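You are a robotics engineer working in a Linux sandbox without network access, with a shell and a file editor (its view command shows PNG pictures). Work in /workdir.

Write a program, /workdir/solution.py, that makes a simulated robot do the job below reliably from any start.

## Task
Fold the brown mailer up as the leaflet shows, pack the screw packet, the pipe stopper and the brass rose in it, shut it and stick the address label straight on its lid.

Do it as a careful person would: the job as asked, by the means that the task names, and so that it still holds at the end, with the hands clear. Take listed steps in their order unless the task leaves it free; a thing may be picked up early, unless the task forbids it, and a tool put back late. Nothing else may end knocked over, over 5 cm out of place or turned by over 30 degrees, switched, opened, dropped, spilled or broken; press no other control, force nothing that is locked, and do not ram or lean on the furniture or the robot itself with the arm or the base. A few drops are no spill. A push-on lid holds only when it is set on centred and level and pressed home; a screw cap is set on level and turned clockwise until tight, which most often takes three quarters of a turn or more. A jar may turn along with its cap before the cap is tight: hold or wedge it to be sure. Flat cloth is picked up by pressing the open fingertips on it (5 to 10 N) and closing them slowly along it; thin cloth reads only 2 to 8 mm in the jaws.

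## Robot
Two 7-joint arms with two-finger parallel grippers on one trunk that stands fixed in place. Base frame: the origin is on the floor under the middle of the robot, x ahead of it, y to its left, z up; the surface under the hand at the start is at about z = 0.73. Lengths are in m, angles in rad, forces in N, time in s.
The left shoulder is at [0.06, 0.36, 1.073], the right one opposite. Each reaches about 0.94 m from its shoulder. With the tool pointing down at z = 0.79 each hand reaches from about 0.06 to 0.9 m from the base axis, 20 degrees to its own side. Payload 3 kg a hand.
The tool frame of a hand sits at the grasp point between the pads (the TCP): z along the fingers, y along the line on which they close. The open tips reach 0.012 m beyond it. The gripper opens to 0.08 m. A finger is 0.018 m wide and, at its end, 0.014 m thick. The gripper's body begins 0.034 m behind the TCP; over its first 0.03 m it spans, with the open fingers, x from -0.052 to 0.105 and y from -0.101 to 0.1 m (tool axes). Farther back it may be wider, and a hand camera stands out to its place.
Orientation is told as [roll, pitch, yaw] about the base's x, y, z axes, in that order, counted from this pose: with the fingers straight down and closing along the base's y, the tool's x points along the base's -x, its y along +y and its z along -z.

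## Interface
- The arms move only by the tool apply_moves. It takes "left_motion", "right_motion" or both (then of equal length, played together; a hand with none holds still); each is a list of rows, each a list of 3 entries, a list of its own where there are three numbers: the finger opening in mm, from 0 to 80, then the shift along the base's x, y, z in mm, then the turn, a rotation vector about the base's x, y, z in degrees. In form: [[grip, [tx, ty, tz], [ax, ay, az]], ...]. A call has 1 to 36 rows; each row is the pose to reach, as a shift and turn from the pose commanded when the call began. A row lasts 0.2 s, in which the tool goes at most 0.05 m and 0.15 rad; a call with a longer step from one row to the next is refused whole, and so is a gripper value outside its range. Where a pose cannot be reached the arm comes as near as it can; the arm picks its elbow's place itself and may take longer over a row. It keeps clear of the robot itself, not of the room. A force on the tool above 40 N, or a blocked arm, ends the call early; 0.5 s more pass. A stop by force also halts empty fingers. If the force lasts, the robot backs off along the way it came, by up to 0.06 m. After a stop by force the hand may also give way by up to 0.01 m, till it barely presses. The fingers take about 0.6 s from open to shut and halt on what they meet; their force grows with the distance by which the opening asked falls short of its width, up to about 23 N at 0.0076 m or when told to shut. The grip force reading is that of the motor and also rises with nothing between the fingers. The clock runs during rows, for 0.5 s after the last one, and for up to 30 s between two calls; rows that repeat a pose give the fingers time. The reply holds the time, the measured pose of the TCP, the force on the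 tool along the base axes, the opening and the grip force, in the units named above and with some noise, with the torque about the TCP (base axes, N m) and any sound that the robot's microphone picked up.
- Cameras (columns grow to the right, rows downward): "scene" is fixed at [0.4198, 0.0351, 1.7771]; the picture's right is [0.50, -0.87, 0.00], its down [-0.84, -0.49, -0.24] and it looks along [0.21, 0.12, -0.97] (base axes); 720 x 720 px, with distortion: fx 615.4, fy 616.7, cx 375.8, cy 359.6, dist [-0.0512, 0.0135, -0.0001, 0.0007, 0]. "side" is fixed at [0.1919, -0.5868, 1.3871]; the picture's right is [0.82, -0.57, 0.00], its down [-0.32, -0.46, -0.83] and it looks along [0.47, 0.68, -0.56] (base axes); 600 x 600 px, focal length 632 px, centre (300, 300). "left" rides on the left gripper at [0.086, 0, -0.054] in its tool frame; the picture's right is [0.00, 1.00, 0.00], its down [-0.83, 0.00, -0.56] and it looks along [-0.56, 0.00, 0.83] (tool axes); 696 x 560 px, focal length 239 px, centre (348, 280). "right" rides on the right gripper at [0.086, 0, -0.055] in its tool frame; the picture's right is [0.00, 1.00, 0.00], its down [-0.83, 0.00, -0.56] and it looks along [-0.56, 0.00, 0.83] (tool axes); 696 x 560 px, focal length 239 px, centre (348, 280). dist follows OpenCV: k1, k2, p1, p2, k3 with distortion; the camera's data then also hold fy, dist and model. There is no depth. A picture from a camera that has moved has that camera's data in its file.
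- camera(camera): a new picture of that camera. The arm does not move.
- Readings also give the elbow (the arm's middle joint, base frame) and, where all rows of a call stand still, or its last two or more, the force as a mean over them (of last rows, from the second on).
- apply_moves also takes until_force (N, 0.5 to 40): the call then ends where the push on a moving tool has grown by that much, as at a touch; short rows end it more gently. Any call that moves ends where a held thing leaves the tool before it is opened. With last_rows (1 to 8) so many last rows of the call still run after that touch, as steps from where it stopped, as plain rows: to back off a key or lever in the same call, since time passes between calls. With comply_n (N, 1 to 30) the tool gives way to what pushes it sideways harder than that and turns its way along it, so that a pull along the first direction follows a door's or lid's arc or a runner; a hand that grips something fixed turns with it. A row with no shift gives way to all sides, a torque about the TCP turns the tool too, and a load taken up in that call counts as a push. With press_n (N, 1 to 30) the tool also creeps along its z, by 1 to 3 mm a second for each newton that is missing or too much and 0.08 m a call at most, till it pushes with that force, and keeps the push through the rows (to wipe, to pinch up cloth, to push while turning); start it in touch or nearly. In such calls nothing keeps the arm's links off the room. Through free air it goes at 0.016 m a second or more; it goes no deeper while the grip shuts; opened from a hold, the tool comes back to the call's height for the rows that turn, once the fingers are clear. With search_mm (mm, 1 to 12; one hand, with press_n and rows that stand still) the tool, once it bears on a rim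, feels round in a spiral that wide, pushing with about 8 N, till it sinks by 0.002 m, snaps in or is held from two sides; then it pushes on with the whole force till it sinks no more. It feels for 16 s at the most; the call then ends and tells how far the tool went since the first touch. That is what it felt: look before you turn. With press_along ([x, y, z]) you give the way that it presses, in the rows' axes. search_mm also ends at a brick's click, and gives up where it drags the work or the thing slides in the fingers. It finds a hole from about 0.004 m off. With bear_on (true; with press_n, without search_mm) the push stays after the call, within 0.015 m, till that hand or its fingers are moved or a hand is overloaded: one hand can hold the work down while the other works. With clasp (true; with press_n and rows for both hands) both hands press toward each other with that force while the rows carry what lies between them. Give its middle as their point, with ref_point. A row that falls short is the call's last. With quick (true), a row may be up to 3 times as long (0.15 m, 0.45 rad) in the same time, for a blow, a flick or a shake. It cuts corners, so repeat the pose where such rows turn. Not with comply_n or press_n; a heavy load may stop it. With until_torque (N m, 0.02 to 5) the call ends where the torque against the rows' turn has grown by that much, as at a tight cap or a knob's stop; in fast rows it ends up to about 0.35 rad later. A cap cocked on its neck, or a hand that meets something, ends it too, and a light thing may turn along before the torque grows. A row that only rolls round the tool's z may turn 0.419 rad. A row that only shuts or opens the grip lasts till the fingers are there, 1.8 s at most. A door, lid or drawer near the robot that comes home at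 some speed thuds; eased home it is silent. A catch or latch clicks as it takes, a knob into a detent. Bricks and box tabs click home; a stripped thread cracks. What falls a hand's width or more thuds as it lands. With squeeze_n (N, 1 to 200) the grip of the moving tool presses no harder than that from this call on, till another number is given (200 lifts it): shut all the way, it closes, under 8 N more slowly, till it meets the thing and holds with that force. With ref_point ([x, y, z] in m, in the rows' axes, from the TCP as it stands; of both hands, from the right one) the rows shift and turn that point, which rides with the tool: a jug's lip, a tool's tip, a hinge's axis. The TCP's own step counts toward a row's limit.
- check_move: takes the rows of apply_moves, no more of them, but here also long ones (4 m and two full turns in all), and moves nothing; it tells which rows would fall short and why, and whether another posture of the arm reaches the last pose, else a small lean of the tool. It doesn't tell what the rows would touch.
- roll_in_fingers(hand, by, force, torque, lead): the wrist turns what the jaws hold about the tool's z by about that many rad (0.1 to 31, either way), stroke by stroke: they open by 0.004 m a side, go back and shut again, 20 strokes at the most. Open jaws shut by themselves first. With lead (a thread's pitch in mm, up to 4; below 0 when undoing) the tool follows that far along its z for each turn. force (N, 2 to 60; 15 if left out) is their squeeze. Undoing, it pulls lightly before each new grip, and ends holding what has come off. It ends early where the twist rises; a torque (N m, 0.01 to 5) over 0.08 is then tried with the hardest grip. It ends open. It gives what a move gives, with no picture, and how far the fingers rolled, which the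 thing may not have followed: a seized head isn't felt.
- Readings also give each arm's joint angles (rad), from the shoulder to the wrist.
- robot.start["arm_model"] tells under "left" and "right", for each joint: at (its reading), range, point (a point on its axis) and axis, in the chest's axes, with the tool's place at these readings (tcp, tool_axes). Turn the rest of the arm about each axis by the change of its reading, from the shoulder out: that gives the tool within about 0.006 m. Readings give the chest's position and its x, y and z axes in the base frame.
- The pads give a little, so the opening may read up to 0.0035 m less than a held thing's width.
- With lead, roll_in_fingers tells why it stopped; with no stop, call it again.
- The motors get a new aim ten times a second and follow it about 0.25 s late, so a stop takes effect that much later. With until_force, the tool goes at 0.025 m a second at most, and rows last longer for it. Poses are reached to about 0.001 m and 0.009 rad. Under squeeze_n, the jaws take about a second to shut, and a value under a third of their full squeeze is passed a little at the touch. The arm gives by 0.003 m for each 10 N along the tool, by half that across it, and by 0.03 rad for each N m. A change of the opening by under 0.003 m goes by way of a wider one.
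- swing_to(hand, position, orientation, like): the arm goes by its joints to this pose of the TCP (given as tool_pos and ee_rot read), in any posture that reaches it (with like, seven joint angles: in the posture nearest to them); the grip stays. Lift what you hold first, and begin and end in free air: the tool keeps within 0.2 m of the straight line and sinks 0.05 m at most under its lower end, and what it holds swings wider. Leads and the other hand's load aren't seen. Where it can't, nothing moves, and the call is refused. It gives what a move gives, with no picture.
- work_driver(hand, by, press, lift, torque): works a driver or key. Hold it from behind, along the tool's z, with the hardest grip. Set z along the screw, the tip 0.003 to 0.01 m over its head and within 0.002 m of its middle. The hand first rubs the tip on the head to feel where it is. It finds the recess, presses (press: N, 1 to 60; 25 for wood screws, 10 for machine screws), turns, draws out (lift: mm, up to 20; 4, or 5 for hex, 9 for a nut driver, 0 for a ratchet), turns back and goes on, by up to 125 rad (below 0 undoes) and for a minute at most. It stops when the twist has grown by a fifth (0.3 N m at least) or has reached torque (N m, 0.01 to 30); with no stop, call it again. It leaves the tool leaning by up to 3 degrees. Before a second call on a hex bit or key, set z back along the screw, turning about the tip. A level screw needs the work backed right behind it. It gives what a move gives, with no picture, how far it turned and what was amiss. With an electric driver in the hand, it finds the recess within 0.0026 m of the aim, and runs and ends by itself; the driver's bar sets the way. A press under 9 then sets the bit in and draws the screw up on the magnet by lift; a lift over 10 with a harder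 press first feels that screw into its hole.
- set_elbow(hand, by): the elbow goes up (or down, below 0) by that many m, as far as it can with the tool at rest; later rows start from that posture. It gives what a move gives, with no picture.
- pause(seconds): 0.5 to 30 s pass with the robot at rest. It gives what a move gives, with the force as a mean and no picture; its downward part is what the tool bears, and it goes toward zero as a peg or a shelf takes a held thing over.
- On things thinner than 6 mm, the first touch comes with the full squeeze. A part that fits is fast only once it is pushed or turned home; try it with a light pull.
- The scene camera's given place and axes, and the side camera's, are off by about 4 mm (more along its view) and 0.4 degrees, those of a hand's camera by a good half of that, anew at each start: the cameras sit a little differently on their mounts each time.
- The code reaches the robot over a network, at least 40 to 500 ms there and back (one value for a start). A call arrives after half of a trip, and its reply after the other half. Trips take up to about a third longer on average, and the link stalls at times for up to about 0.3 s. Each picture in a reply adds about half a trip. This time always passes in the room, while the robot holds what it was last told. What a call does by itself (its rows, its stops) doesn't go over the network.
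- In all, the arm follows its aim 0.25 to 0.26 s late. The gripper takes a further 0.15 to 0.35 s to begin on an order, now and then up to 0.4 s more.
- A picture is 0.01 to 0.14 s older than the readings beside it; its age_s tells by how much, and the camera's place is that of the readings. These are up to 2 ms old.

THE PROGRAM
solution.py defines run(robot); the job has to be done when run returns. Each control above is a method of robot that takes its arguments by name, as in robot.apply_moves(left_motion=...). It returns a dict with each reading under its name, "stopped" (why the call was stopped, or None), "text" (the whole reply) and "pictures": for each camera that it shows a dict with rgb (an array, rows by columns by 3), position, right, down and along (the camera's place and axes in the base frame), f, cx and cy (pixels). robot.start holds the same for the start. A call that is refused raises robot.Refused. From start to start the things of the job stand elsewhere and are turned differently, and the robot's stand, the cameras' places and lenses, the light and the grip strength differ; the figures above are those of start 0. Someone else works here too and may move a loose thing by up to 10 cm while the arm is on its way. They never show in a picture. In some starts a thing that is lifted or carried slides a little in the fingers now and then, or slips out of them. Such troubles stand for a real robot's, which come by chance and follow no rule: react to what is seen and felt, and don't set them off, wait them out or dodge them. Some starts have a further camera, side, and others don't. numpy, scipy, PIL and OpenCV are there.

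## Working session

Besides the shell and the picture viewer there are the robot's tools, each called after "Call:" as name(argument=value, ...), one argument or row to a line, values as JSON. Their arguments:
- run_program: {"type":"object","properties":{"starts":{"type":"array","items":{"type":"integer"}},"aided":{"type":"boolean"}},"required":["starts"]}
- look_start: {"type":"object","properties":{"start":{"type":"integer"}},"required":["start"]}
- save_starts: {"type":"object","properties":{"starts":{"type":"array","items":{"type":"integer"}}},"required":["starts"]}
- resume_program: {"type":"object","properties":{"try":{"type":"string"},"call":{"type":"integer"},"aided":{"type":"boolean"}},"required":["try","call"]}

Start 0 reads:
clock: 0.0
left_tool_pos: [0.5446, 0.3279, 1.0226]
left_ee_rot: [0.0, 0.0, 0.0]
left_contact_force: [-1.2, -0.2, 0.2]
left_moment: [0.0, -0.02, 0.02]
left_gripper_width: 0.0803
left_grip_force: 0.0
left_joint angles: [-0.009, -0.126, 0.075, 2.347, 0.012, 0.92, 0.058]
left_elbow: [0.1055, 0.3524, 1.3989]
right_tool_pos: [0.6261, -0.1337, 1.0784]
right_ee_rot: [0.0, 0.0, 0.0]
right_contact_force: [0.3, -0.1, 0.4]
right_moment: [0.01, 0.04, 0.02]
right_gripper_width: 0.0802
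right_grip_force: 0.0
right_joint angles: [0.297, 0.182, 0.089, 1.817, -0.017, 1.143, 0.391]
right_elbow: [0.191, -0.3121, 1.3703]
chest position: [0.0002, -0.0001, 1.073]
chest axes: [[1.0, 0.0004, 0.0], [-0.0004, 1.0, 0.0], [0.0, 0.0, 1.0]]
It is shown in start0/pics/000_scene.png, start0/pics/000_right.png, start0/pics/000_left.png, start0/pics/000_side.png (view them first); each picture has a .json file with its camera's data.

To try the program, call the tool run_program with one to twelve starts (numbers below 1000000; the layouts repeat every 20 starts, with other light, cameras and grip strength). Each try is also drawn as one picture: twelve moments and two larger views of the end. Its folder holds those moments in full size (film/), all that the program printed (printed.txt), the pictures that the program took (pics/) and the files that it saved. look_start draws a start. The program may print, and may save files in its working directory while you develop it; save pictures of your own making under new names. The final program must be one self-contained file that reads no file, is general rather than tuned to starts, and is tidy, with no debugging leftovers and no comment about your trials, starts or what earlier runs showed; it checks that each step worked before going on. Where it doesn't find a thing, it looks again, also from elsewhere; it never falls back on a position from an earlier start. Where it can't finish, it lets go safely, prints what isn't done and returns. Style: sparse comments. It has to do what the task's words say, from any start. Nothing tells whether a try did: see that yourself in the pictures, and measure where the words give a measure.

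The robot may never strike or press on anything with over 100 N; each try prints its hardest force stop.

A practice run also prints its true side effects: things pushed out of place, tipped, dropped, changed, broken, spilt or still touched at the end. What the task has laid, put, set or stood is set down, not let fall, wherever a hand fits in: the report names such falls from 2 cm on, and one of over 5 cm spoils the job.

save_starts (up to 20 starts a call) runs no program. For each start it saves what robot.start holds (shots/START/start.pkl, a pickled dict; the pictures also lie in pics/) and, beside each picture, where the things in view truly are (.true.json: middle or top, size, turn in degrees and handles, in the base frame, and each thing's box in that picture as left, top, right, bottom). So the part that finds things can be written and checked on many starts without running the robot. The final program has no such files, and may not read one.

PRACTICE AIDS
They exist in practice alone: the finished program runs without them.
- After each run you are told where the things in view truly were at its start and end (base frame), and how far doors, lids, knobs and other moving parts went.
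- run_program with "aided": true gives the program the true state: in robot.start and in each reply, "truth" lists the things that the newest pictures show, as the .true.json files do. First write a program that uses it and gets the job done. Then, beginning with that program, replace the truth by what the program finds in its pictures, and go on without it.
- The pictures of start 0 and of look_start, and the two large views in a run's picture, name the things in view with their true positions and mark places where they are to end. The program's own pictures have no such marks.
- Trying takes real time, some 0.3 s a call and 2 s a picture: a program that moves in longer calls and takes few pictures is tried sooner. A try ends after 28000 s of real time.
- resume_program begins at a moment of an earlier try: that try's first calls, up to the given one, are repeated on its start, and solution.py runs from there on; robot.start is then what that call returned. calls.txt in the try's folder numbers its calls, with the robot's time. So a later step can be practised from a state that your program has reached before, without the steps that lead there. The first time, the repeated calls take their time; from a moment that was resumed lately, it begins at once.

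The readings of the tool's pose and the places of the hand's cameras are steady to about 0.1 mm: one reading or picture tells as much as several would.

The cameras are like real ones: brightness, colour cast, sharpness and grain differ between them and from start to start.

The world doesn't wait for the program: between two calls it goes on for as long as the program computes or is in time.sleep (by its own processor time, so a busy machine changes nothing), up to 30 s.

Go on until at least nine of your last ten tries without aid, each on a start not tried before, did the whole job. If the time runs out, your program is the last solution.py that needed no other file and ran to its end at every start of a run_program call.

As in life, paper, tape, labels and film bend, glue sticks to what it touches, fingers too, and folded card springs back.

```bash
cd /workdir; ls -laR . | head -60; nproc; free -g; python3 -c "import sys; print(sys.version)"; pip list 2>/dev/null | head -80
```

```text
.:
total 16
drwxr-xr-x  4 agent agent 4096 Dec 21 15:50 .
drwxr-xr-x 22 root  root  4096 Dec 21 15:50 ..
drwxr-xr-x  2 agent agent 4096 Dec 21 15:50 pics
drwxr-xr-x  3 agent agent 4096 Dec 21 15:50 start0

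./pics:
total 8
drwxr-xr-x 2 agent agent 4096 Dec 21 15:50 .
drwxr-xr-x 4 agent agent 4096 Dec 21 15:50 ..

./start0:
total 12
drwxr-xr-x 3 agent agent 4096 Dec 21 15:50 .
drwxr-xr-x 4 agent agent 4096 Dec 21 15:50 ..
drwxr-xr-x 2 agent agent 4096 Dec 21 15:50 pics

./start0/pics:
total 2200
drwxr-xr-x 2 agent agent   4096 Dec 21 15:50 .
drwxr-xr-x 3 agent agent   4096 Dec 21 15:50 ..
-rw-r--r-- 1 agent agent    193 Jan  1  1970 000_left.json
-rw-r--r-- 1 agent agent 489914 Jan  1  1970 000_left.png
-rw-r--r-- 1 agent agent    194 Jan  1  1970 000_right.json
-rw-r--r-- 1 agent agent 501921 Jan  1  1970 000_right.png
-rw-r--r-- 1 agent agent    275 Jan  1  1970 000_scene.json
-rw-r--r-- 1 agent agent 672133 Jan  1  1970 000_scene.png
-rw-r--r-- 1 agent agent    197 Jan  1  1970 000_side.json
-rw-r--r-- 1 agent agent 554128 Jan  1  1970 000_side.png
2
               total        used        free      shared  buff/cache   available
Mem:               3           0           3           0           0           3
Swap:              0           0           0
3.13.15 (main, Aug  5 2026, 12:25:43) [GCC 15.3.0]
```

View /workdir/start0/pics/000_scene.png

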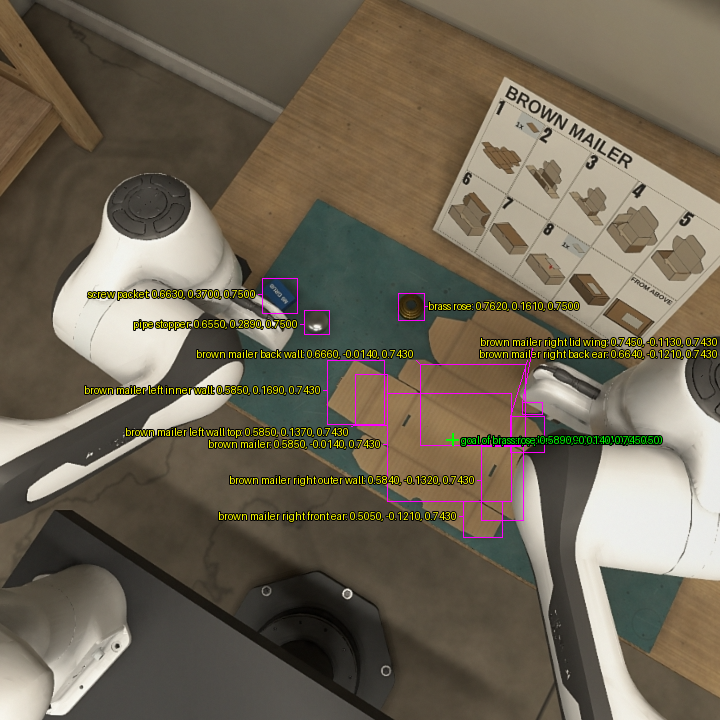

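View /workdir/start0/pics/000_right.png

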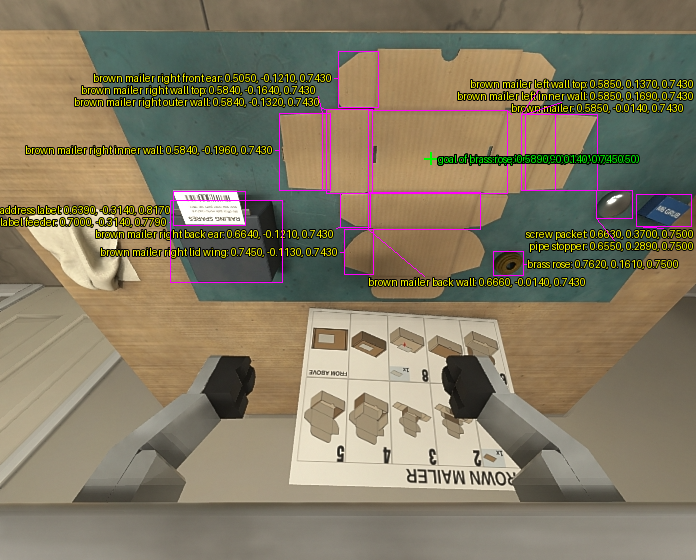

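View /workdir/start0/pics/000_left.png

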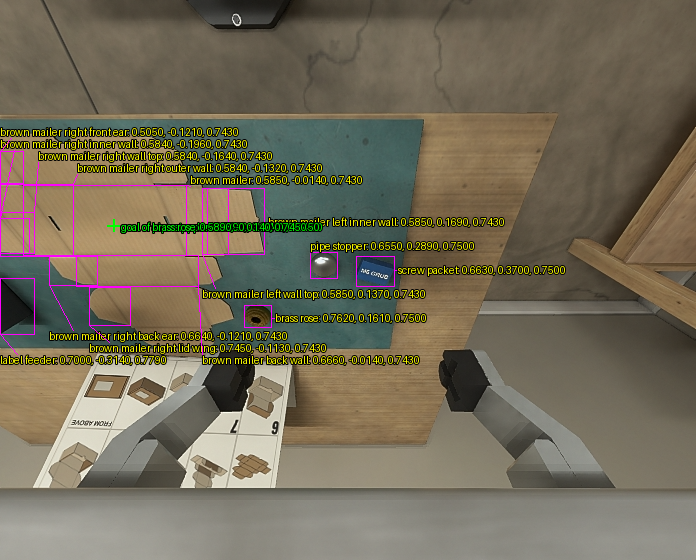

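View /workdir/start0/pics/000_side.png

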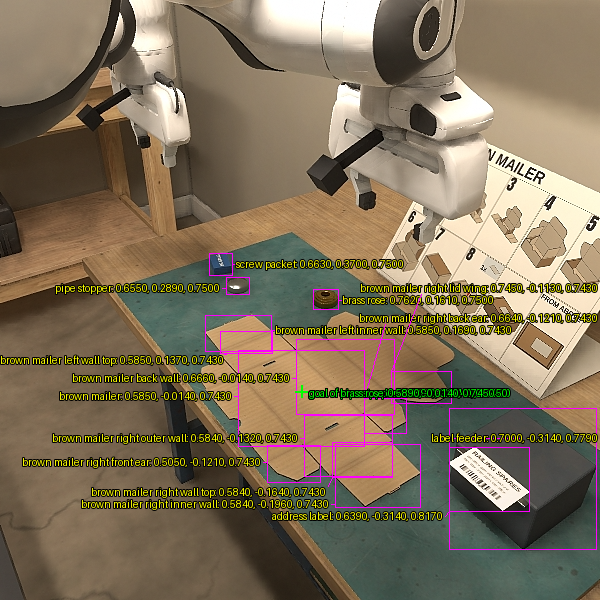

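Call:
save_starts(
  starts=[0,1,2,3,4,5,6,7,8,9,10,11,12,13,14,15,16,17,18,19],
)

```text
shots/0: start.pkl, pics/000_scene.true.json, pics/000_right.true.json, pics/000_left.true.json, pics/000_side.true.json
shots/1: start.pkl, pics/000_scene.true.json, pics/000_right.true.json, pics/000_left.true.json, pics/000_side.true.json
shots/2: start.pkl, pics/000_scene.true.json, pics/000_right.true.json, pics/000_left.true.json, pics/000_side.true.json
shots/3: start.pkl, pics/000_scene.true.json, pics/000_right.true.json, pics/000_left.true.json, pics/000_side.true.json
shots/4: start.pkl, pics/000_scene.true.json, pics/000_right.true.json, pics/000_left.true.json, pics/000_side.true.json
shots/5: start.pkl, pics/000_scene.true.json, pics/000_right.true.json, pics/000_left.true.json, pics/000_side.true.json
shots/6: start.pkl, pics/000_scene.true.json, pics/000_right.true.json, pics/000_left.true.json, pics/000_side.true.json
shots/7: start.pkl, pics/000_scene.true.json, pics/000_right.true.json, pics/000_left.true.json, pics/000_side.true.json
shots/8: start.pkl, pics/000_scene.true.json, pics/000_right.true.json, pics/000_left.true.json, pics/000_side.true.json
shots/9: start.pkl, pics/000_scene.true.json, pics/000_right.true.json, pics/000_left.true.json, pics/000_side.true.json
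shots/10: start.pkl, pics/000_scene.true.json, pics/000_right.true.json, pics/000_left.true.json, pics/000_side.true.json
shots/11: start.pkl, pics/000_scene.true.json, pics/000_right.true.json, pics/000_left.true.json, pics/000_side.true.json
shots/12: start.pkl, pics/000_scene.true.json, pics/000_right.true.json, pics/000_left.true.json, pics/000_side.true.json
shots/13: start.pkl, pics/000_scene.true.json, pics/000_right.true.json, pics/000_left.true.json, pics/000_side.true.json
shots/14: start.pkl, pics/000_scene.true.json, pics/000_right.true.json, pics/000_left.true.json, pics/000_side.true.json
shots/15: start.pkl, pics/000_scene.true.json, pics/000_right.true.json, pics/000_left.true.json, pics/000_side.true.json
shots/16: start.pkl, pics/000_scene.true.json, pics/000_right.true.json, pics/000_left.true.json, pics/000_side.true.json
shots/17: start.pkl, pics/000_scene.true.json, pics/000_right.true.json, pics/000_left.true.json, pics/000_side.true.json
shots/18: start.pkl, pics/000_scene.true.json, pics/000_right.true.json, pics/000_left.true.json, pics/000_side.true.json
shots/19: start.pkl, pics/000_scene.true.json, pics/000_right.true.json, pics/000_left.true.json, pics/000_side.true.json
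```

```bash
cd /workdir; cat start0/pics/*.json; python3 -c "
import numpy, scipy, PIL, cv2; print(numpy.__version__, scipy.__version__, PIL.__version__, cv2.__version__)"; python3 -c "import matplotlib; print(matplotlib.__version__)"; python3 -c "import mujoco"; which gcc g++
```

```text
{"position": [0.4593, 0.3282, 1.0782], "right": [-0.0014, 1.0, 0.0017], "down": [0.8271, 0.0003, 0.562], "along": [0.562, 0.0022, -0.8271], "f": 238.7, "cx": 348.0, "cy": 280.0, "age_s": 0.039}{"position": [0.5405, -0.1331, 1.1333], "right": [-0.0012, 1.0, 0.0017], "down": [0.827, 0.0001, 0.5622], "along": [0.5622, 0.0021, -0.827], "f": 238.7, "cx": 348.0, "cy": 280.0, "age_s": 0.024}{"position": [0.4198, 0.0351, 1.7771], "right": [0.5016, -0.8651, 0.0], "down": [-0.839, -0.4864, -0.244], "along": [0.2111, 0.1224, -0.9698], "f": 615.4, "cx": 375.8, "cy": 359.6, "fy": 616.7, "dist": [-0.0512, 0.0135, -0.0001, 0.0007, 0], "model": "radial", "age_s": 0.088}{"position": [0.1919, -0.5868, 1.3871], "right": [0.8225, -0.5687, 0.0], "down": [-0.3204, -0.4634, -0.8262], "along": [0.4699, 0.6796, -0.5633], "f": 632.3, "cx": 300.0, "cy": 300.0, "age_s": 0.1}2.3.5 1.16.1 12.3.0 4.12.0Traceback (most recent call last):
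  File "<string>", line 1, in <module>
    import matplotlib; print(matplotlib.__version__)
    ^^^^^^^^^^^^^^^^^
ModuleNotFoundError: No module named 'matplotlib'
which: no gcc in (/usr/local/sbin:/usr/local/bin:/usr/sbin:/usr/bin:/sbin:/bin)
which: no g++ in (/usr/local/sbin:/usr/local/bin:/usr/sbin:/usr/bin:/sbin:/bin)
```

```bash
cd /workdir; ls shots/0 shots/0/pics; python3 -c "
import pickle, json
s=pickle.load(open('shots/0/start.pkl','rb'))
for k,v in s.items():
    if k=='pictures':
        for c,p in v.items(): print(c,{a:(b.shape if hasattr(b,'shape') and a=='rgb' else b) for a,b in p.items()})
    else: print(k,v)
"; for c in scene right left side; do echo; echo $c; cat shots/0/pics/000_$c.true.json; done
```

```text
shots/0:
pics
start.pkl

shots/0/pics:
000_left.json
000_left.png
000_left.true.json
000_right.json
000_right.png
000_right.true.json
000_scene.json
000_scene.png
000_scene.true.json
000_side.json
000_side.png
000_side.true.json
stopped None
text clock: 0.0
left_tool_pos: [0.5446, 0.3279, 1.0226]
left_ee_rot: [0.0, 0.0, 0.0]
left_contact_force: [-1.2, -0.2, 0.2]
left_moment: [0.0, -0.02, 0.02]
left_gripper_width: 0.0803
left_grip_force: 0.0
left_joint angles: [-0.009, -0.126, 0.075, 2.347, 0.012, 0.92, 0.058]
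left_elbow: [0.1055, 0.3524, 1.3989]
right_tool_pos: [0.6261, -0.1337, 1.0784]
right_ee_rot: [0.0, 0.0, 0.0]
right_contact_force: [0.3, -0.1, 0.4]
right_moment: [0.01, 0.04, 0.02]
right_gripper_width: 0.0802
right_grip_force: 0.0
right_joint angles: [0.297, 0.182, 0.089, 1.817, -0.017, 1.143, 0.391]
right_elbow: [0.191, -0.3121, 1.3703]
chest position: [0.0002, -0.0001, 1.073]
chest axes: [[1.0, 0.0004, 0.0], [-0.0004, 1.0, 0.0], [0.0, 0.0, 1.0]]
clock 0.0
left_tool_pos [0.5446, 0.3279, 1.0226]
left_ee_rot [0.0, 0.0, 0.0]
left_contact_force [-1.2, -0.2, 0.2]
left_moment [0.0, -0.02, 0.02]
left_gripper_width 0.0803
left_grip_force 0.0
left_joint angles [-0.009, -0.126, 0.075, 2.347, 0.012, 0.92, 0.058]
left_elbow [0.1055, 0.3524, 1.3989]
right_tool_pos [0.6261, -0.1337, 1.0784]
right_ee_rot [0.0, 0.0, 0.0]
right_contact_force [0.3, -0.1, 0.4]
right_moment [0.01, 0.04, 0.02]
right_gripper_width 0.0802
right_grip_force 0.0
right_joint angles [0.297, 0.182, 0.089, 1.817, -0.017, 1.143, 0.391]
right_elbow [0.191, -0.3121, 1.3703]
chest position [0.0002, -0.0001, 1.073]
chest axes [[1.0, 0.0004, 0.0], [-0.0004, 1.0, 0.0], [0.0, 0.0, 1.0]]
scene {'position': array([0.4198, 0.0351, 1.7771]), 'right': array([ 0.5016, -0.8651,  0.    ]), 'down': array([-0.839 , -0.4864, -0.244 ]), 'along': array([ 0.2111,  0.1224, -0.9698]), 'f': 615.4, 'cx': 375.8, 'cy': 359.6, 'fy': 616.7, 'dist': array([-0.0512,  0.0135, -0.0001,  0.0007,  0.    ]), 'model': 'radial', 'age_s': 0.088, 'rgb': (720, 720, 3)}
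right {'position': array([ 0.5405, -0.1331,  1.1333]), 'right': array([-0.0012,  1.    ,  0.0017]), 'down': array([8.270e-01, 1.000e-04, 5.622e-01]), 'along': array([ 0.5622,  0.0021, -0.827 ]), 'f': 238.7, 'cx': 348.0, 'cy': 280.0, 'age_s': 0.024, 'rgb': (560, 696, 3)}
left {'position': array([0.4593, 0.3282, 1.0782]), 'right': array([-0.0014,  1.    ,  0.0017]), 'down': array([8.271e-01, 3.000e-04, 5.620e-01]), 'along': array([ 0.562 ,  0.0022, -0.8271]), 'f': 238.7, 'cx': 348.0, 'cy': 280.0, 'age_s': 0.039, 'rgb': (560, 696, 3)}
side {'position': array([ 0.1919, -0.5868,  1.3871]), 'right': array([ 0.8225, -0.5687,  0.    ]), 'down': array([-0.3204, -0.4634, -0.8262]), 'along': array([ 0.4699,  0.6796, -0.5633]), 'f': 632.3, 'cx': 300.0, 'cy': 300.0, 'age_s': 0.1, 'rgb': (600, 600, 3)}
arm_model {'left': {'at': [-0.00908, -0.12584, 0.07453, 2.34799, 0.01169, 0.91926, 0.05829], 'range': [[-2.86234, 2.86234], [-1.72788, 1.72788], [-2.86234, 2.86234], [0.10472, 3.03687], [-2.86234, 2.86234], [-0.57596, 3.12414], [-3.64774, 2.07694]], 'point': [[0.06, 0.36, 0.0], [0.06, 0.36, 0.0], [0.0204, 0.3596, 0.3135], [0.102, 0.3542, 0.3238], [0.4567, 0.3327, 0.1565], [0.4567, 0.3327, 0.1565], [0.5445, 0.3276, 0.0495]], 'axis': [[0.0, 0.0, -1.0], [-0.0091, 1.0, 0.0], [0.1255, 0.0011, -0.9921], [0.0649, 0.9978, 0.0094], [-0.7937, 0.046, 0.6066], [0.0578, 0.9983, 0.0], [0.0002, 0.0, 1.0]], 'slides': [False, False, False, False, False, False, False], 'tcp': [0.5445, 0.3276, -0.0505], 'tool_axes': [[-1.0, -0.0004, 0.0002], [-0.0004, 1.0, 0.0], [-0.0002, 0.0, -1.0]]}, 'right': {'at': [0.29671, 0.18082, 0.08954, 1.81759, -0.01763, 1.14406, 0.39148], 'range': [[-2.86234, 2.86234], [-1.72788, 1.72788], [-2.86234, 2.86234], [0.10472, 3.03687], [-2.86234, 2.86234], [-0.57596, 3.12414], [-3.64774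, 2.07694]], 'point': [[0.06, -0.36, 0.0], [0.06, -0.36, 0.0], [0.1143, -0.3434, 0.3108], [0.1895, -0.3127, 0.2961], [0.5447, -0.1675, 0.2122], [0.5447, -0.1675, 0.2122], [0.626, -0.1339, 0.1052]], 'axis': [[0.0, 0.0, 1.0], [-0.2923, 0.9563, 0.0], [0.172, 0.0526, 0.9837], [-0.3752, 0.9268, 0.0161], [0.8413, 0.3477, -0.4139], [-0.382, 0.9242, 0.0], [0.0, 0.0, -1.0]], 'slides': [False, False, False, False, False, False, False], 'tcp': [0.626, -0.1339, 0.0052], 'tool_axes': [[-1.0, -0.0005, 0.0], [-0.0005, 1.0, 0.0], [0.0, 0.0, -1.0]]}}

scene
{"time_s": 0.0, "things": [{"name": "brown mailer", "centre": [0.585, -0.014, 0.743], "size": [0.176, 0.103, 0.003], "yaw": -90.0, "tilt": 0, "foot_top_z": [0.742, 0.745], "box": [387, 393, 511, 501]}, {"name": "screw packet", "centre": [0.663, 0.37, 0.75], "size": [0.052, 0.034, 0.017], "yaw": 72.0, "tilt": 0, "foot_top_z": [0.742, 0.759], "box": [262, 278, 297, 313]}, {"name": "brown mailer inside", "top": [0.589, -0.014, 0.745], "size": [0.132, 0.076], "yaw": -90.0}, {"name": "pipe stopper", "centre": [0.655, 0.289, 0.75], "size": [0.042, 0.042, 0.017], "yaw": -81.0, "tilt": 0, "foot_top_z": [0.742, 0.759], "box": [304, 310, 329, 334]}, {"name": "brass rose", "centre": [0.762, 0.161, 0.75], "size": [0.046, 0.046, 0.017], "yaw": -32.0, "tilt": 0, "foot_top_z": [0.742, 0.759], "box": [398, 293, 424, 320]}, {"name": "address label", "centre": [0.639, -0.314, 0.817], "size": [0.08, 0.044, 0.0], "yaw": -90.0, "tilt": 0, "foot_top_z": [0.817, 0.818]}, {"name": "brown mailer left inner wall", "centre": [0.585, 0.169, 0.743], "handles": [[0.585, 0.191, 0.743]], "moves": "turns", "axis": [1.0, 0.0, 0.0], "pivot": [0.585, 0.141, 0.743], "now": -0.0, "shut_open": [90.0, 0.0], "box": [327, 360, 384, 424]}, {"name": "brown mailer right back ear",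 "centre": [0.664, -0.121, 0.743], "handles": [[0.66, -0.138, 0.743]], "moves": "turns", "axis": [-1.0, 0.0, 0.0], "pivot": [0.666, -0.099, 0.743], "now": 0.0, "shut_open": [90.0, 0.0], "box": [510, 416, 544, 452]}, {"name": "brown mailer right outer wall", "centre": [0.584, -0.132, 0.743], "moves": "turns", "axis": [-1.0, 0.0, 0.0], "pivot": [0.585, -0.102, 0.743], "now": 0.0, "shut_open": [90.0, 0.0], "box": [481, 446, 523, 520]}, {"name": "brown mailer right wall top", "centre": [0.584, -0.164, 0.743], "moves": "turns", "axis": [-1.0, 0.0, 0.0], "pivot": [0.584, -0.161, 0.743], "now": -0.0, "shut_open": [90.0, 0.0]}, {"name": "brown mailer left wall top", "centre": [0.585, 0.137, 0.743], "moves": "turns", "axis": [1.0, 0.0, 0.0], "pivot": [0.585, 0.134, 0.743], "now": -0.0, "shut_open": [90.0, 0.0], "box": [355, 374, 387, 425]}, {"name": "brown mailer right inner wall", "centre": [0.584, -0.196, 0.743], "handles": [[0.584, -0.218, 0.743]], "moves": "turns", "axis": [-1.0, 0.0, 0.0], "pivot": [0.584, -0.168, 0.743], "now": -0.0, "shut_open": [90.0, 0.0]}, {"name": "brown mailer right lid wing", "centre": [0.745, -0.113, 0.743], "handles": [[0.755, -0.133, 0.743]], "moves": "turns", "axis": [-1.0, 0.0, 0.0], "pivot": [0.743, -0.091, 0.743], "now": 0.0, "shut_open": [90.0, 0.0], "box": [522, 402, 542, 414]}, {"name": "brown mailer right front ear", "centre": [0.505, -0.121, 0.743], "handles": [[0.509, -0.138, 0.743]], "moves": "turns", "axis": [-1.0, 0.0, 0.0], "pivot": [0.503, -0.098, 0.743], "now": -0.0, "shut_open": [90.0, 0.0], "box": [463, 501, 502, 537]}, {"name": "label feeder", "centre": [0.7, -0.314, 0.779], "size": [0.12, 0.118, 0.075], "yaw": -90.0, "tilt": 0, "foot_top_z": [0.742, 0.817]}, {"name": "brown mailer back wall", "centre": [0.666, -0.014, 0.743], "moves":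 "turns", "axis": [0.0, -1.0, 0.0], "pivot": [0.636, -0.014, 0.743], "now": -0.0, "shut_open": [90.0, 0.0], "box": [420, 364, 525, 445]}]}
right
{"time_s": 0.0, "things": [{"name": "brown mailer", "centre": [0.585, -0.014, 0.743], "size": [0.176, 0.103, 0.003], "yaw": -90.0, "tilt": 0, "foot_top_z": [0.742, 0.745], "box": [368, 110, 507, 193]}, {"name": "screw packet", "centre": [0.663, 0.37, 0.75], "size": [0.052, 0.034, 0.017], "yaw": 72.0, "tilt": 0, "foot_top_z": [0.742, 0.759], "box": [636, 194, 691, 226]}, {"name": "brown mailer inside", "top": [0.589, -0.014, 0.745], "size": [0.132, 0.076], "yaw": -90.0}, {"name": "pipe stopper", "centre": [0.655, 0.289, 0.75], "size": [0.042, 0.042, 0.017], "yaw": -81.0, "tilt": 0, "foot_top_z": [0.742, 0.759], "box": [596, 190, 632, 218]}, {"name": "brass rose", "centre": [0.762, 0.161, 0.75], "size": [0.046, 0.046, 0.017], "yaw": -32.0, "tilt": 0, "foot_top_z": [0.742, 0.759], "box": [493, 251, 523, 275]}, {"name": "address label", "centre": [0.639, -0.314, 0.817], "size": [0.08, 0.044, 0.0], "yaw": -90.0, "tilt": 0, "foot_top_z": [0.817, 0.818], "box": [173, 191, 245, 225]}, {"name": "brown mailer left inner wall", "centre": [0.585, 0.169, 0.743], "handles": [[0.585, 0.191, 0.743]], "moves": "turns", "axis": [1.0, 0.0, 0.0], "pivot": [0.585, 0.141, 0.743], "now": -0.0, "shut_open": [90.0, 0.0], "box": [525, 114, 597, 190]}, {"name": "brown mailer right back ear", "centre": [0.664, -0.121, 0.743], "handles": [[0.66, -0.138, 0.743]], "moves": "turns", "axis": [-1.0, 0.0, 0.0], "pivot": [0.666, -0.099, 0.743], "now": 0.0, "shut_open": [90.0, 0.0], "box": [340, 193, 370, 227]}, {"name": "brown mailer right outer wall", "centre": [0.584, -0.132, 0.743], "moves": "turns", "axis": [-1.0, 0.0, 0.0], "pivot": [0.585, -0.102, 0.743], "now":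 0.0, "shut_open": [90.0, 0.0], "box": [326, 109, 372, 193]}, {"name": "brown mailer right wall top", "centre": [0.584, -0.164, 0.743], "moves": "turns", "axis": [-1.0, 0.0, 0.0], "pivot": [0.584, -0.161, 0.743], "now": -0.0, "shut_open": [90.0, 0.0], "box": [322, 113, 330, 190]}, {"name": "brown mailer left wall top", "centre": [0.585, 0.137, 0.743], "moves": "turns", "axis": [1.0, 0.0, 0.0], "pivot": [0.585, 0.134, 0.743], "now": -0.0, "shut_open": [90.0, 0.0], "box": [521, 114, 555, 190]}, {"name": "brown mailer right inner wall", "centre": [0.584, -0.196, 0.743], "handles": [[0.584, -0.218, 0.743]], "moves": "turns", "axis": [-1.0, 0.0, 0.0], "pivot": [0.584, -0.168, 0.743], "now": -0.0, "shut_open": [90.0, 0.0], "box": [279, 113, 326, 190]}, {"name": "brown mailer right lid wing", "centre": [0.745, -0.113, 0.743], "handles": [[0.755, -0.133, 0.743]], "moves": "turns", "axis": [-1.0, 0.0, 0.0], "pivot": [0.743, -0.091, 0.743], "now": 0.0, "shut_open": [90.0, 0.0], "box": [344, 229, 373, 274]}, {"name": "brown mailer right front ear", "centre": [0.505, -0.121, 0.743], "handles": [[0.509, -0.138, 0.743]], "moves": "turns", "axis": [-1.0, 0.0, 0.0], "pivot": [0.503, -0.098, 0.743], "now": -0.0, "shut_open": [90.0, 0.0], "box": [338, 51, 378, 107]}, {"name": "label feeder", "centre": [0.7, -0.314, 0.779], "size": [0.12, 0.118, 0.075], "yaw": -90.0, "tilt": 0, "foot_top_z": [0.742, 0.817], "box": [170, 200, 282, 282]}, {"name": "brown mailer back wall", "centre": [0.666, -0.014, 0.743], "moves": "turns", "axis": [0.0, -1.0, 0.0], "pivot": [0.636, -0.014, 0.743], "now": -0.0, "shut_open": [90.0, 0.0], "box": [368, 192, 480, 229]}]}
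left
{"time_s": 0.0, "things": [{"name": "brown mailer", "centre": [0.585, -0.014, 0.743], "size": [0.176, 0.103, 0.003], "yaw": -90.0, "tilt": 0, "foot_top_z": [0.742, 0.745], "box": [23, 185, 186, 255]}, {"name": "screw packet", "centre": [0.663, 0.37, 0.75], "size": [0.052, 0.034, 0.017], "yaw": 72.0, "tilt": 0, "foot_top_z": [0.742, 0.759], "box": [356, 256, 394, 286]}, {"name": "brown mailer inside", "top": [0.589, -0.014, 0.745], "size": [0.132, 0.076], "yaw": -90.0}, {"name": "pipe stopper", "centre": [0.655, 0.289, 0.75], "size": [0.042, 0.042, 0.017], "yaw": -81.0, "tilt": 0, "foot_top_z": [0.742, 0.759], "box": [310, 252, 337, 278]}, {"name": "brass rose", "centre": [0.762, 0.161, 0.75], "size": [0.046, 0.046, 0.017], "yaw": -32.0, "tilt": 0, "foot_top_z": [0.742, 0.759], "box": [244, 305, 271, 327]}, {"name": "address label", "centre": [0.639, -0.314, 0.817], "size": [0.08, 0.044, 0.0], "yaw": -90.0, "tilt": 0, "foot_top_z": [0.817, 0.818]}, {"name": "brown mailer left inner wall", "centre": [0.585, 0.169, 0.743], "handles": [[0.585, 0.191, 0.743]], "moves": "turns", "axis": [1.0, 0.0, 0.0], "pivot": [0.585, 0.141, 0.743], "now": -0.0, "shut_open": [90.0, 0.0], "box": [207, 188, 264, 254]}, {"name": "brown mailer right back ear", "centre": [0.664, -0.121, 0.743], "handles": [[0.66, -0.138, 0.743]], "moves": "turns", "axis": [-1.0, 0.0, 0.0], "pivot": [0.666, -0.099, 0.743], "now": 0.0, "shut_open": [90.0, 0.0], "box": [49, 256, 97, 285]}, {"name": "brown mailer right outer wall", "centre": [0.584, -0.132, 0.743], "moves": "turns", "axis": [-1.0, 0.0, 0.0], "pivot": [0.585, -0.102, 0.743], "now": 0.0, "shut_open": [90.0, 0.0], "box": [0, 184, 73, 256]}, {"name": "brown mailer right wall top", "centre": [0.584, -0.164, 0.743], "moves": "turns", "axis": [-1.0, 0.0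, 0.0], "pivot": [0.584, -0.161, 0.743], "now": -0.0, "shut_open": [90.0, 0.0], "box": [0, 212, 34, 253]}, {"name": "brown mailer left wall top", "centre": [0.585, 0.137, 0.743], "moves": "turns", "axis": [1.0, 0.0, 0.0], "pivot": [0.585, 0.134, 0.743], "now": -0.0, "shut_open": [90.0, 0.0], "box": [202, 188, 228, 254]}, {"name": "brown mailer right inner wall", "centre": [0.584, -0.196, 0.743], "handles": [[0.584, -0.218, 0.743]], "moves": "turns", "axis": [-1.0, 0.0, 0.0], "pivot": [0.584, -0.168, 0.743], "now": -0.0, "shut_open": [90.0, 0.0], "box": [0, 218, 29, 253]}, {"name": "brown mailer right lid wing", "centre": [0.745, -0.113, 0.743], "handles": [[0.755, -0.133, 0.743]], "moves": "turns", "axis": [-1.0, 0.0, 0.0], "pivot": [0.743, -0.091, 0.743], "now": 0.0, "shut_open": [90.0, 0.0], "box": [89, 287, 130, 325]}, {"name": "brown mailer right front ear", "centre": [0.505, -0.121, 0.743], "handles": [[0.509, -0.138, 0.743]], "moves": "turns", "axis": [-1.0, 0.0, 0.0], "pivot": [0.503, -0.098, 0.743], "now": -0.0, "shut_open": [90.0, 0.0], "box": [0, 151, 23, 183]}, {"name": "label feeder", "centre": [0.7, -0.314, 0.779], "size": [0.12, 0.118, 0.075], "yaw": -90.0, "tilt": 0, "foot_top_z": [0.742, 0.817], "box": [0, 278, 34, 334]}, {"name": "brown mailer back wall", "centre": [0.666, -0.014, 0.743], "moves": "turns", "axis": [0.0, -1.0, 0.0], "pivot": [0.636, -0.014, 0.743], "now": -0.0, "shut_open": [90.0, 0.0], "box": [76, 255, 198, 286]}]}
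side
{"time_s": 0.0, "things": [{"name": "brown mailer", "centre": [0.585, -0.014, 0.743], "size": [0.176, 0.103, 0.003], "yaw": -90.0, "tilt": 0, "foot_top_z": [0.742, 0.745], "box": [238, 350, 364, 446]}, {"name": "screw packet", "centre": [0.663, 0.37, 0.75], "size": [0.052, 0.034, 0.017], "yaw": 72.0, "tilt": 0, "foot_top_z": [0.742, 0.759], "box": [209, 253, 232, 275]}, {"name": "brown mailer inside", "top": [0.589, -0.014, 0.745], "size": [0.132, 0.076], "yaw": -90.0}, {"name": "pipe stopper", "centre": [0.655, 0.289, 0.75], "size": [0.042, 0.042, 0.017], "yaw": -81.0, "tilt": 0, "foot_top_z": [0.742, 0.759], "box": [226, 277, 249, 294]}, {"name": "brass rose", "centre": [0.762, 0.161, 0.75], "size": [0.046, 0.046, 0.017], "yaw": -32.0, "tilt": 0, "foot_top_z": [0.742, 0.759], "box": [313, 289, 338, 309]}, {"name": "address label", "centre": [0.639, -0.314, 0.817], "size": [0.08, 0.044, 0.0], "yaw": -90.0, "tilt": 0, "foot_top_z": [0.817, 0.818], "box": [449, 447, 529, 511]}, {"name": "brown mailer left inner wall", "centre": [0.585, 0.169, 0.743], "handles": [[0.585, 0.191, 0.743]], "moves": "turns", "axis": [1.0, 0.0, 0.0], "pivot": [0.585, 0.141, 0.743], "now": -0.0, "shut_open": [90.0, 0.0], "box": [205, 315, 271, 351]}, {"name": "brown mailer right back ear", "centre": [0.664, -0.121, 0.743], "handles": [[0.66, -0.138, 0.743]], "moves": "turns", "axis": [-1.0, 0.0, 0.0], "pivot": [0.666, -0.099, 0.743], "now": 0.0, "shut_open": [90.0, 0.0], "box": [364, 398, 406, 433]}, {"name": "brown mailer right outer wall", "centre": [0.584, -0.132, 0.743], "moves": "turns", "axis": [-1.0, 0.0, 0.0], "pivot": [0.585, -0.102, 0.743], "now": 0.0, "shut_open": [90.0, 0.0], "box": [304, 415, 392, 476]}, {"name": "brown mailer right wall top", "centre": [0.584, -0.164, 0.743],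 "moves": "turns", "axis": [-1.0, 0.0, 0.0], "pivot": [0.584, -0.161, 0.743], "now": -0.0, "shut_open": [90.0, 0.0], "box": [332, 442, 392, 477]}, {"name": "brown mailer left wall top", "centre": [0.585, 0.137, 0.743], "moves": "turns", "axis": [1.0, 0.0, 0.0], "pivot": [0.585, 0.134, 0.743], "now": -0.0, "shut_open": [90.0, 0.0], "box": [220, 331, 272, 353]}, {"name": "brown mailer right inner wall", "centre": [0.584, -0.196, 0.743], "handles": [[0.584, -0.218, 0.743]], "moves": "turns", "axis": [-1.0, 0.0, 0.0], "pivot": [0.584, -0.168, 0.743], "now": -0.0, "shut_open": [90.0, 0.0], "box": [335, 444, 420, 507]}, {"name": "brown mailer right lid wing", "centre": [0.745, -0.113, 0.743], "handles": [[0.755, -0.133, 0.743]], "moves": "turns", "axis": [-1.0, 0.0, 0.0], "pivot": [0.743, -0.091, 0.743], "now": 0.0, "shut_open": [90.0, 0.0], "box": [391, 371, 451, 403]}, {"name": "brown mailer right front ear", "centre": [0.505, -0.121, 0.743], "handles": [[0.509, -0.138, 0.743]], "moves": "turns", "axis": [-1.0, 0.0, 0.0], "pivot": [0.503, -0.098, 0.743], "now": -0.0, "shut_open": [90.0, 0.0], "box": [267, 445, 320, 482]}, {"name": "label feeder", "centre": [0.7, -0.314, 0.779], "size": [0.12, 0.118, 0.075], "yaw": -90.0, "tilt": 0, "foot_top_z": [0.742, 0.817], "box": [449, 408, 596, 549]}, {"name": "brown mailer back wall", "centre": [0.666, -0.014, 0.743], "moves": "turns", "axis": [0.0, -1.0, 0.0], "pivot": [0.636, -0.014, 0.743], "now": -0.0, "shut_open": [90.0, 0.0], "box": [296, 339, 394, 414]}]}
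```

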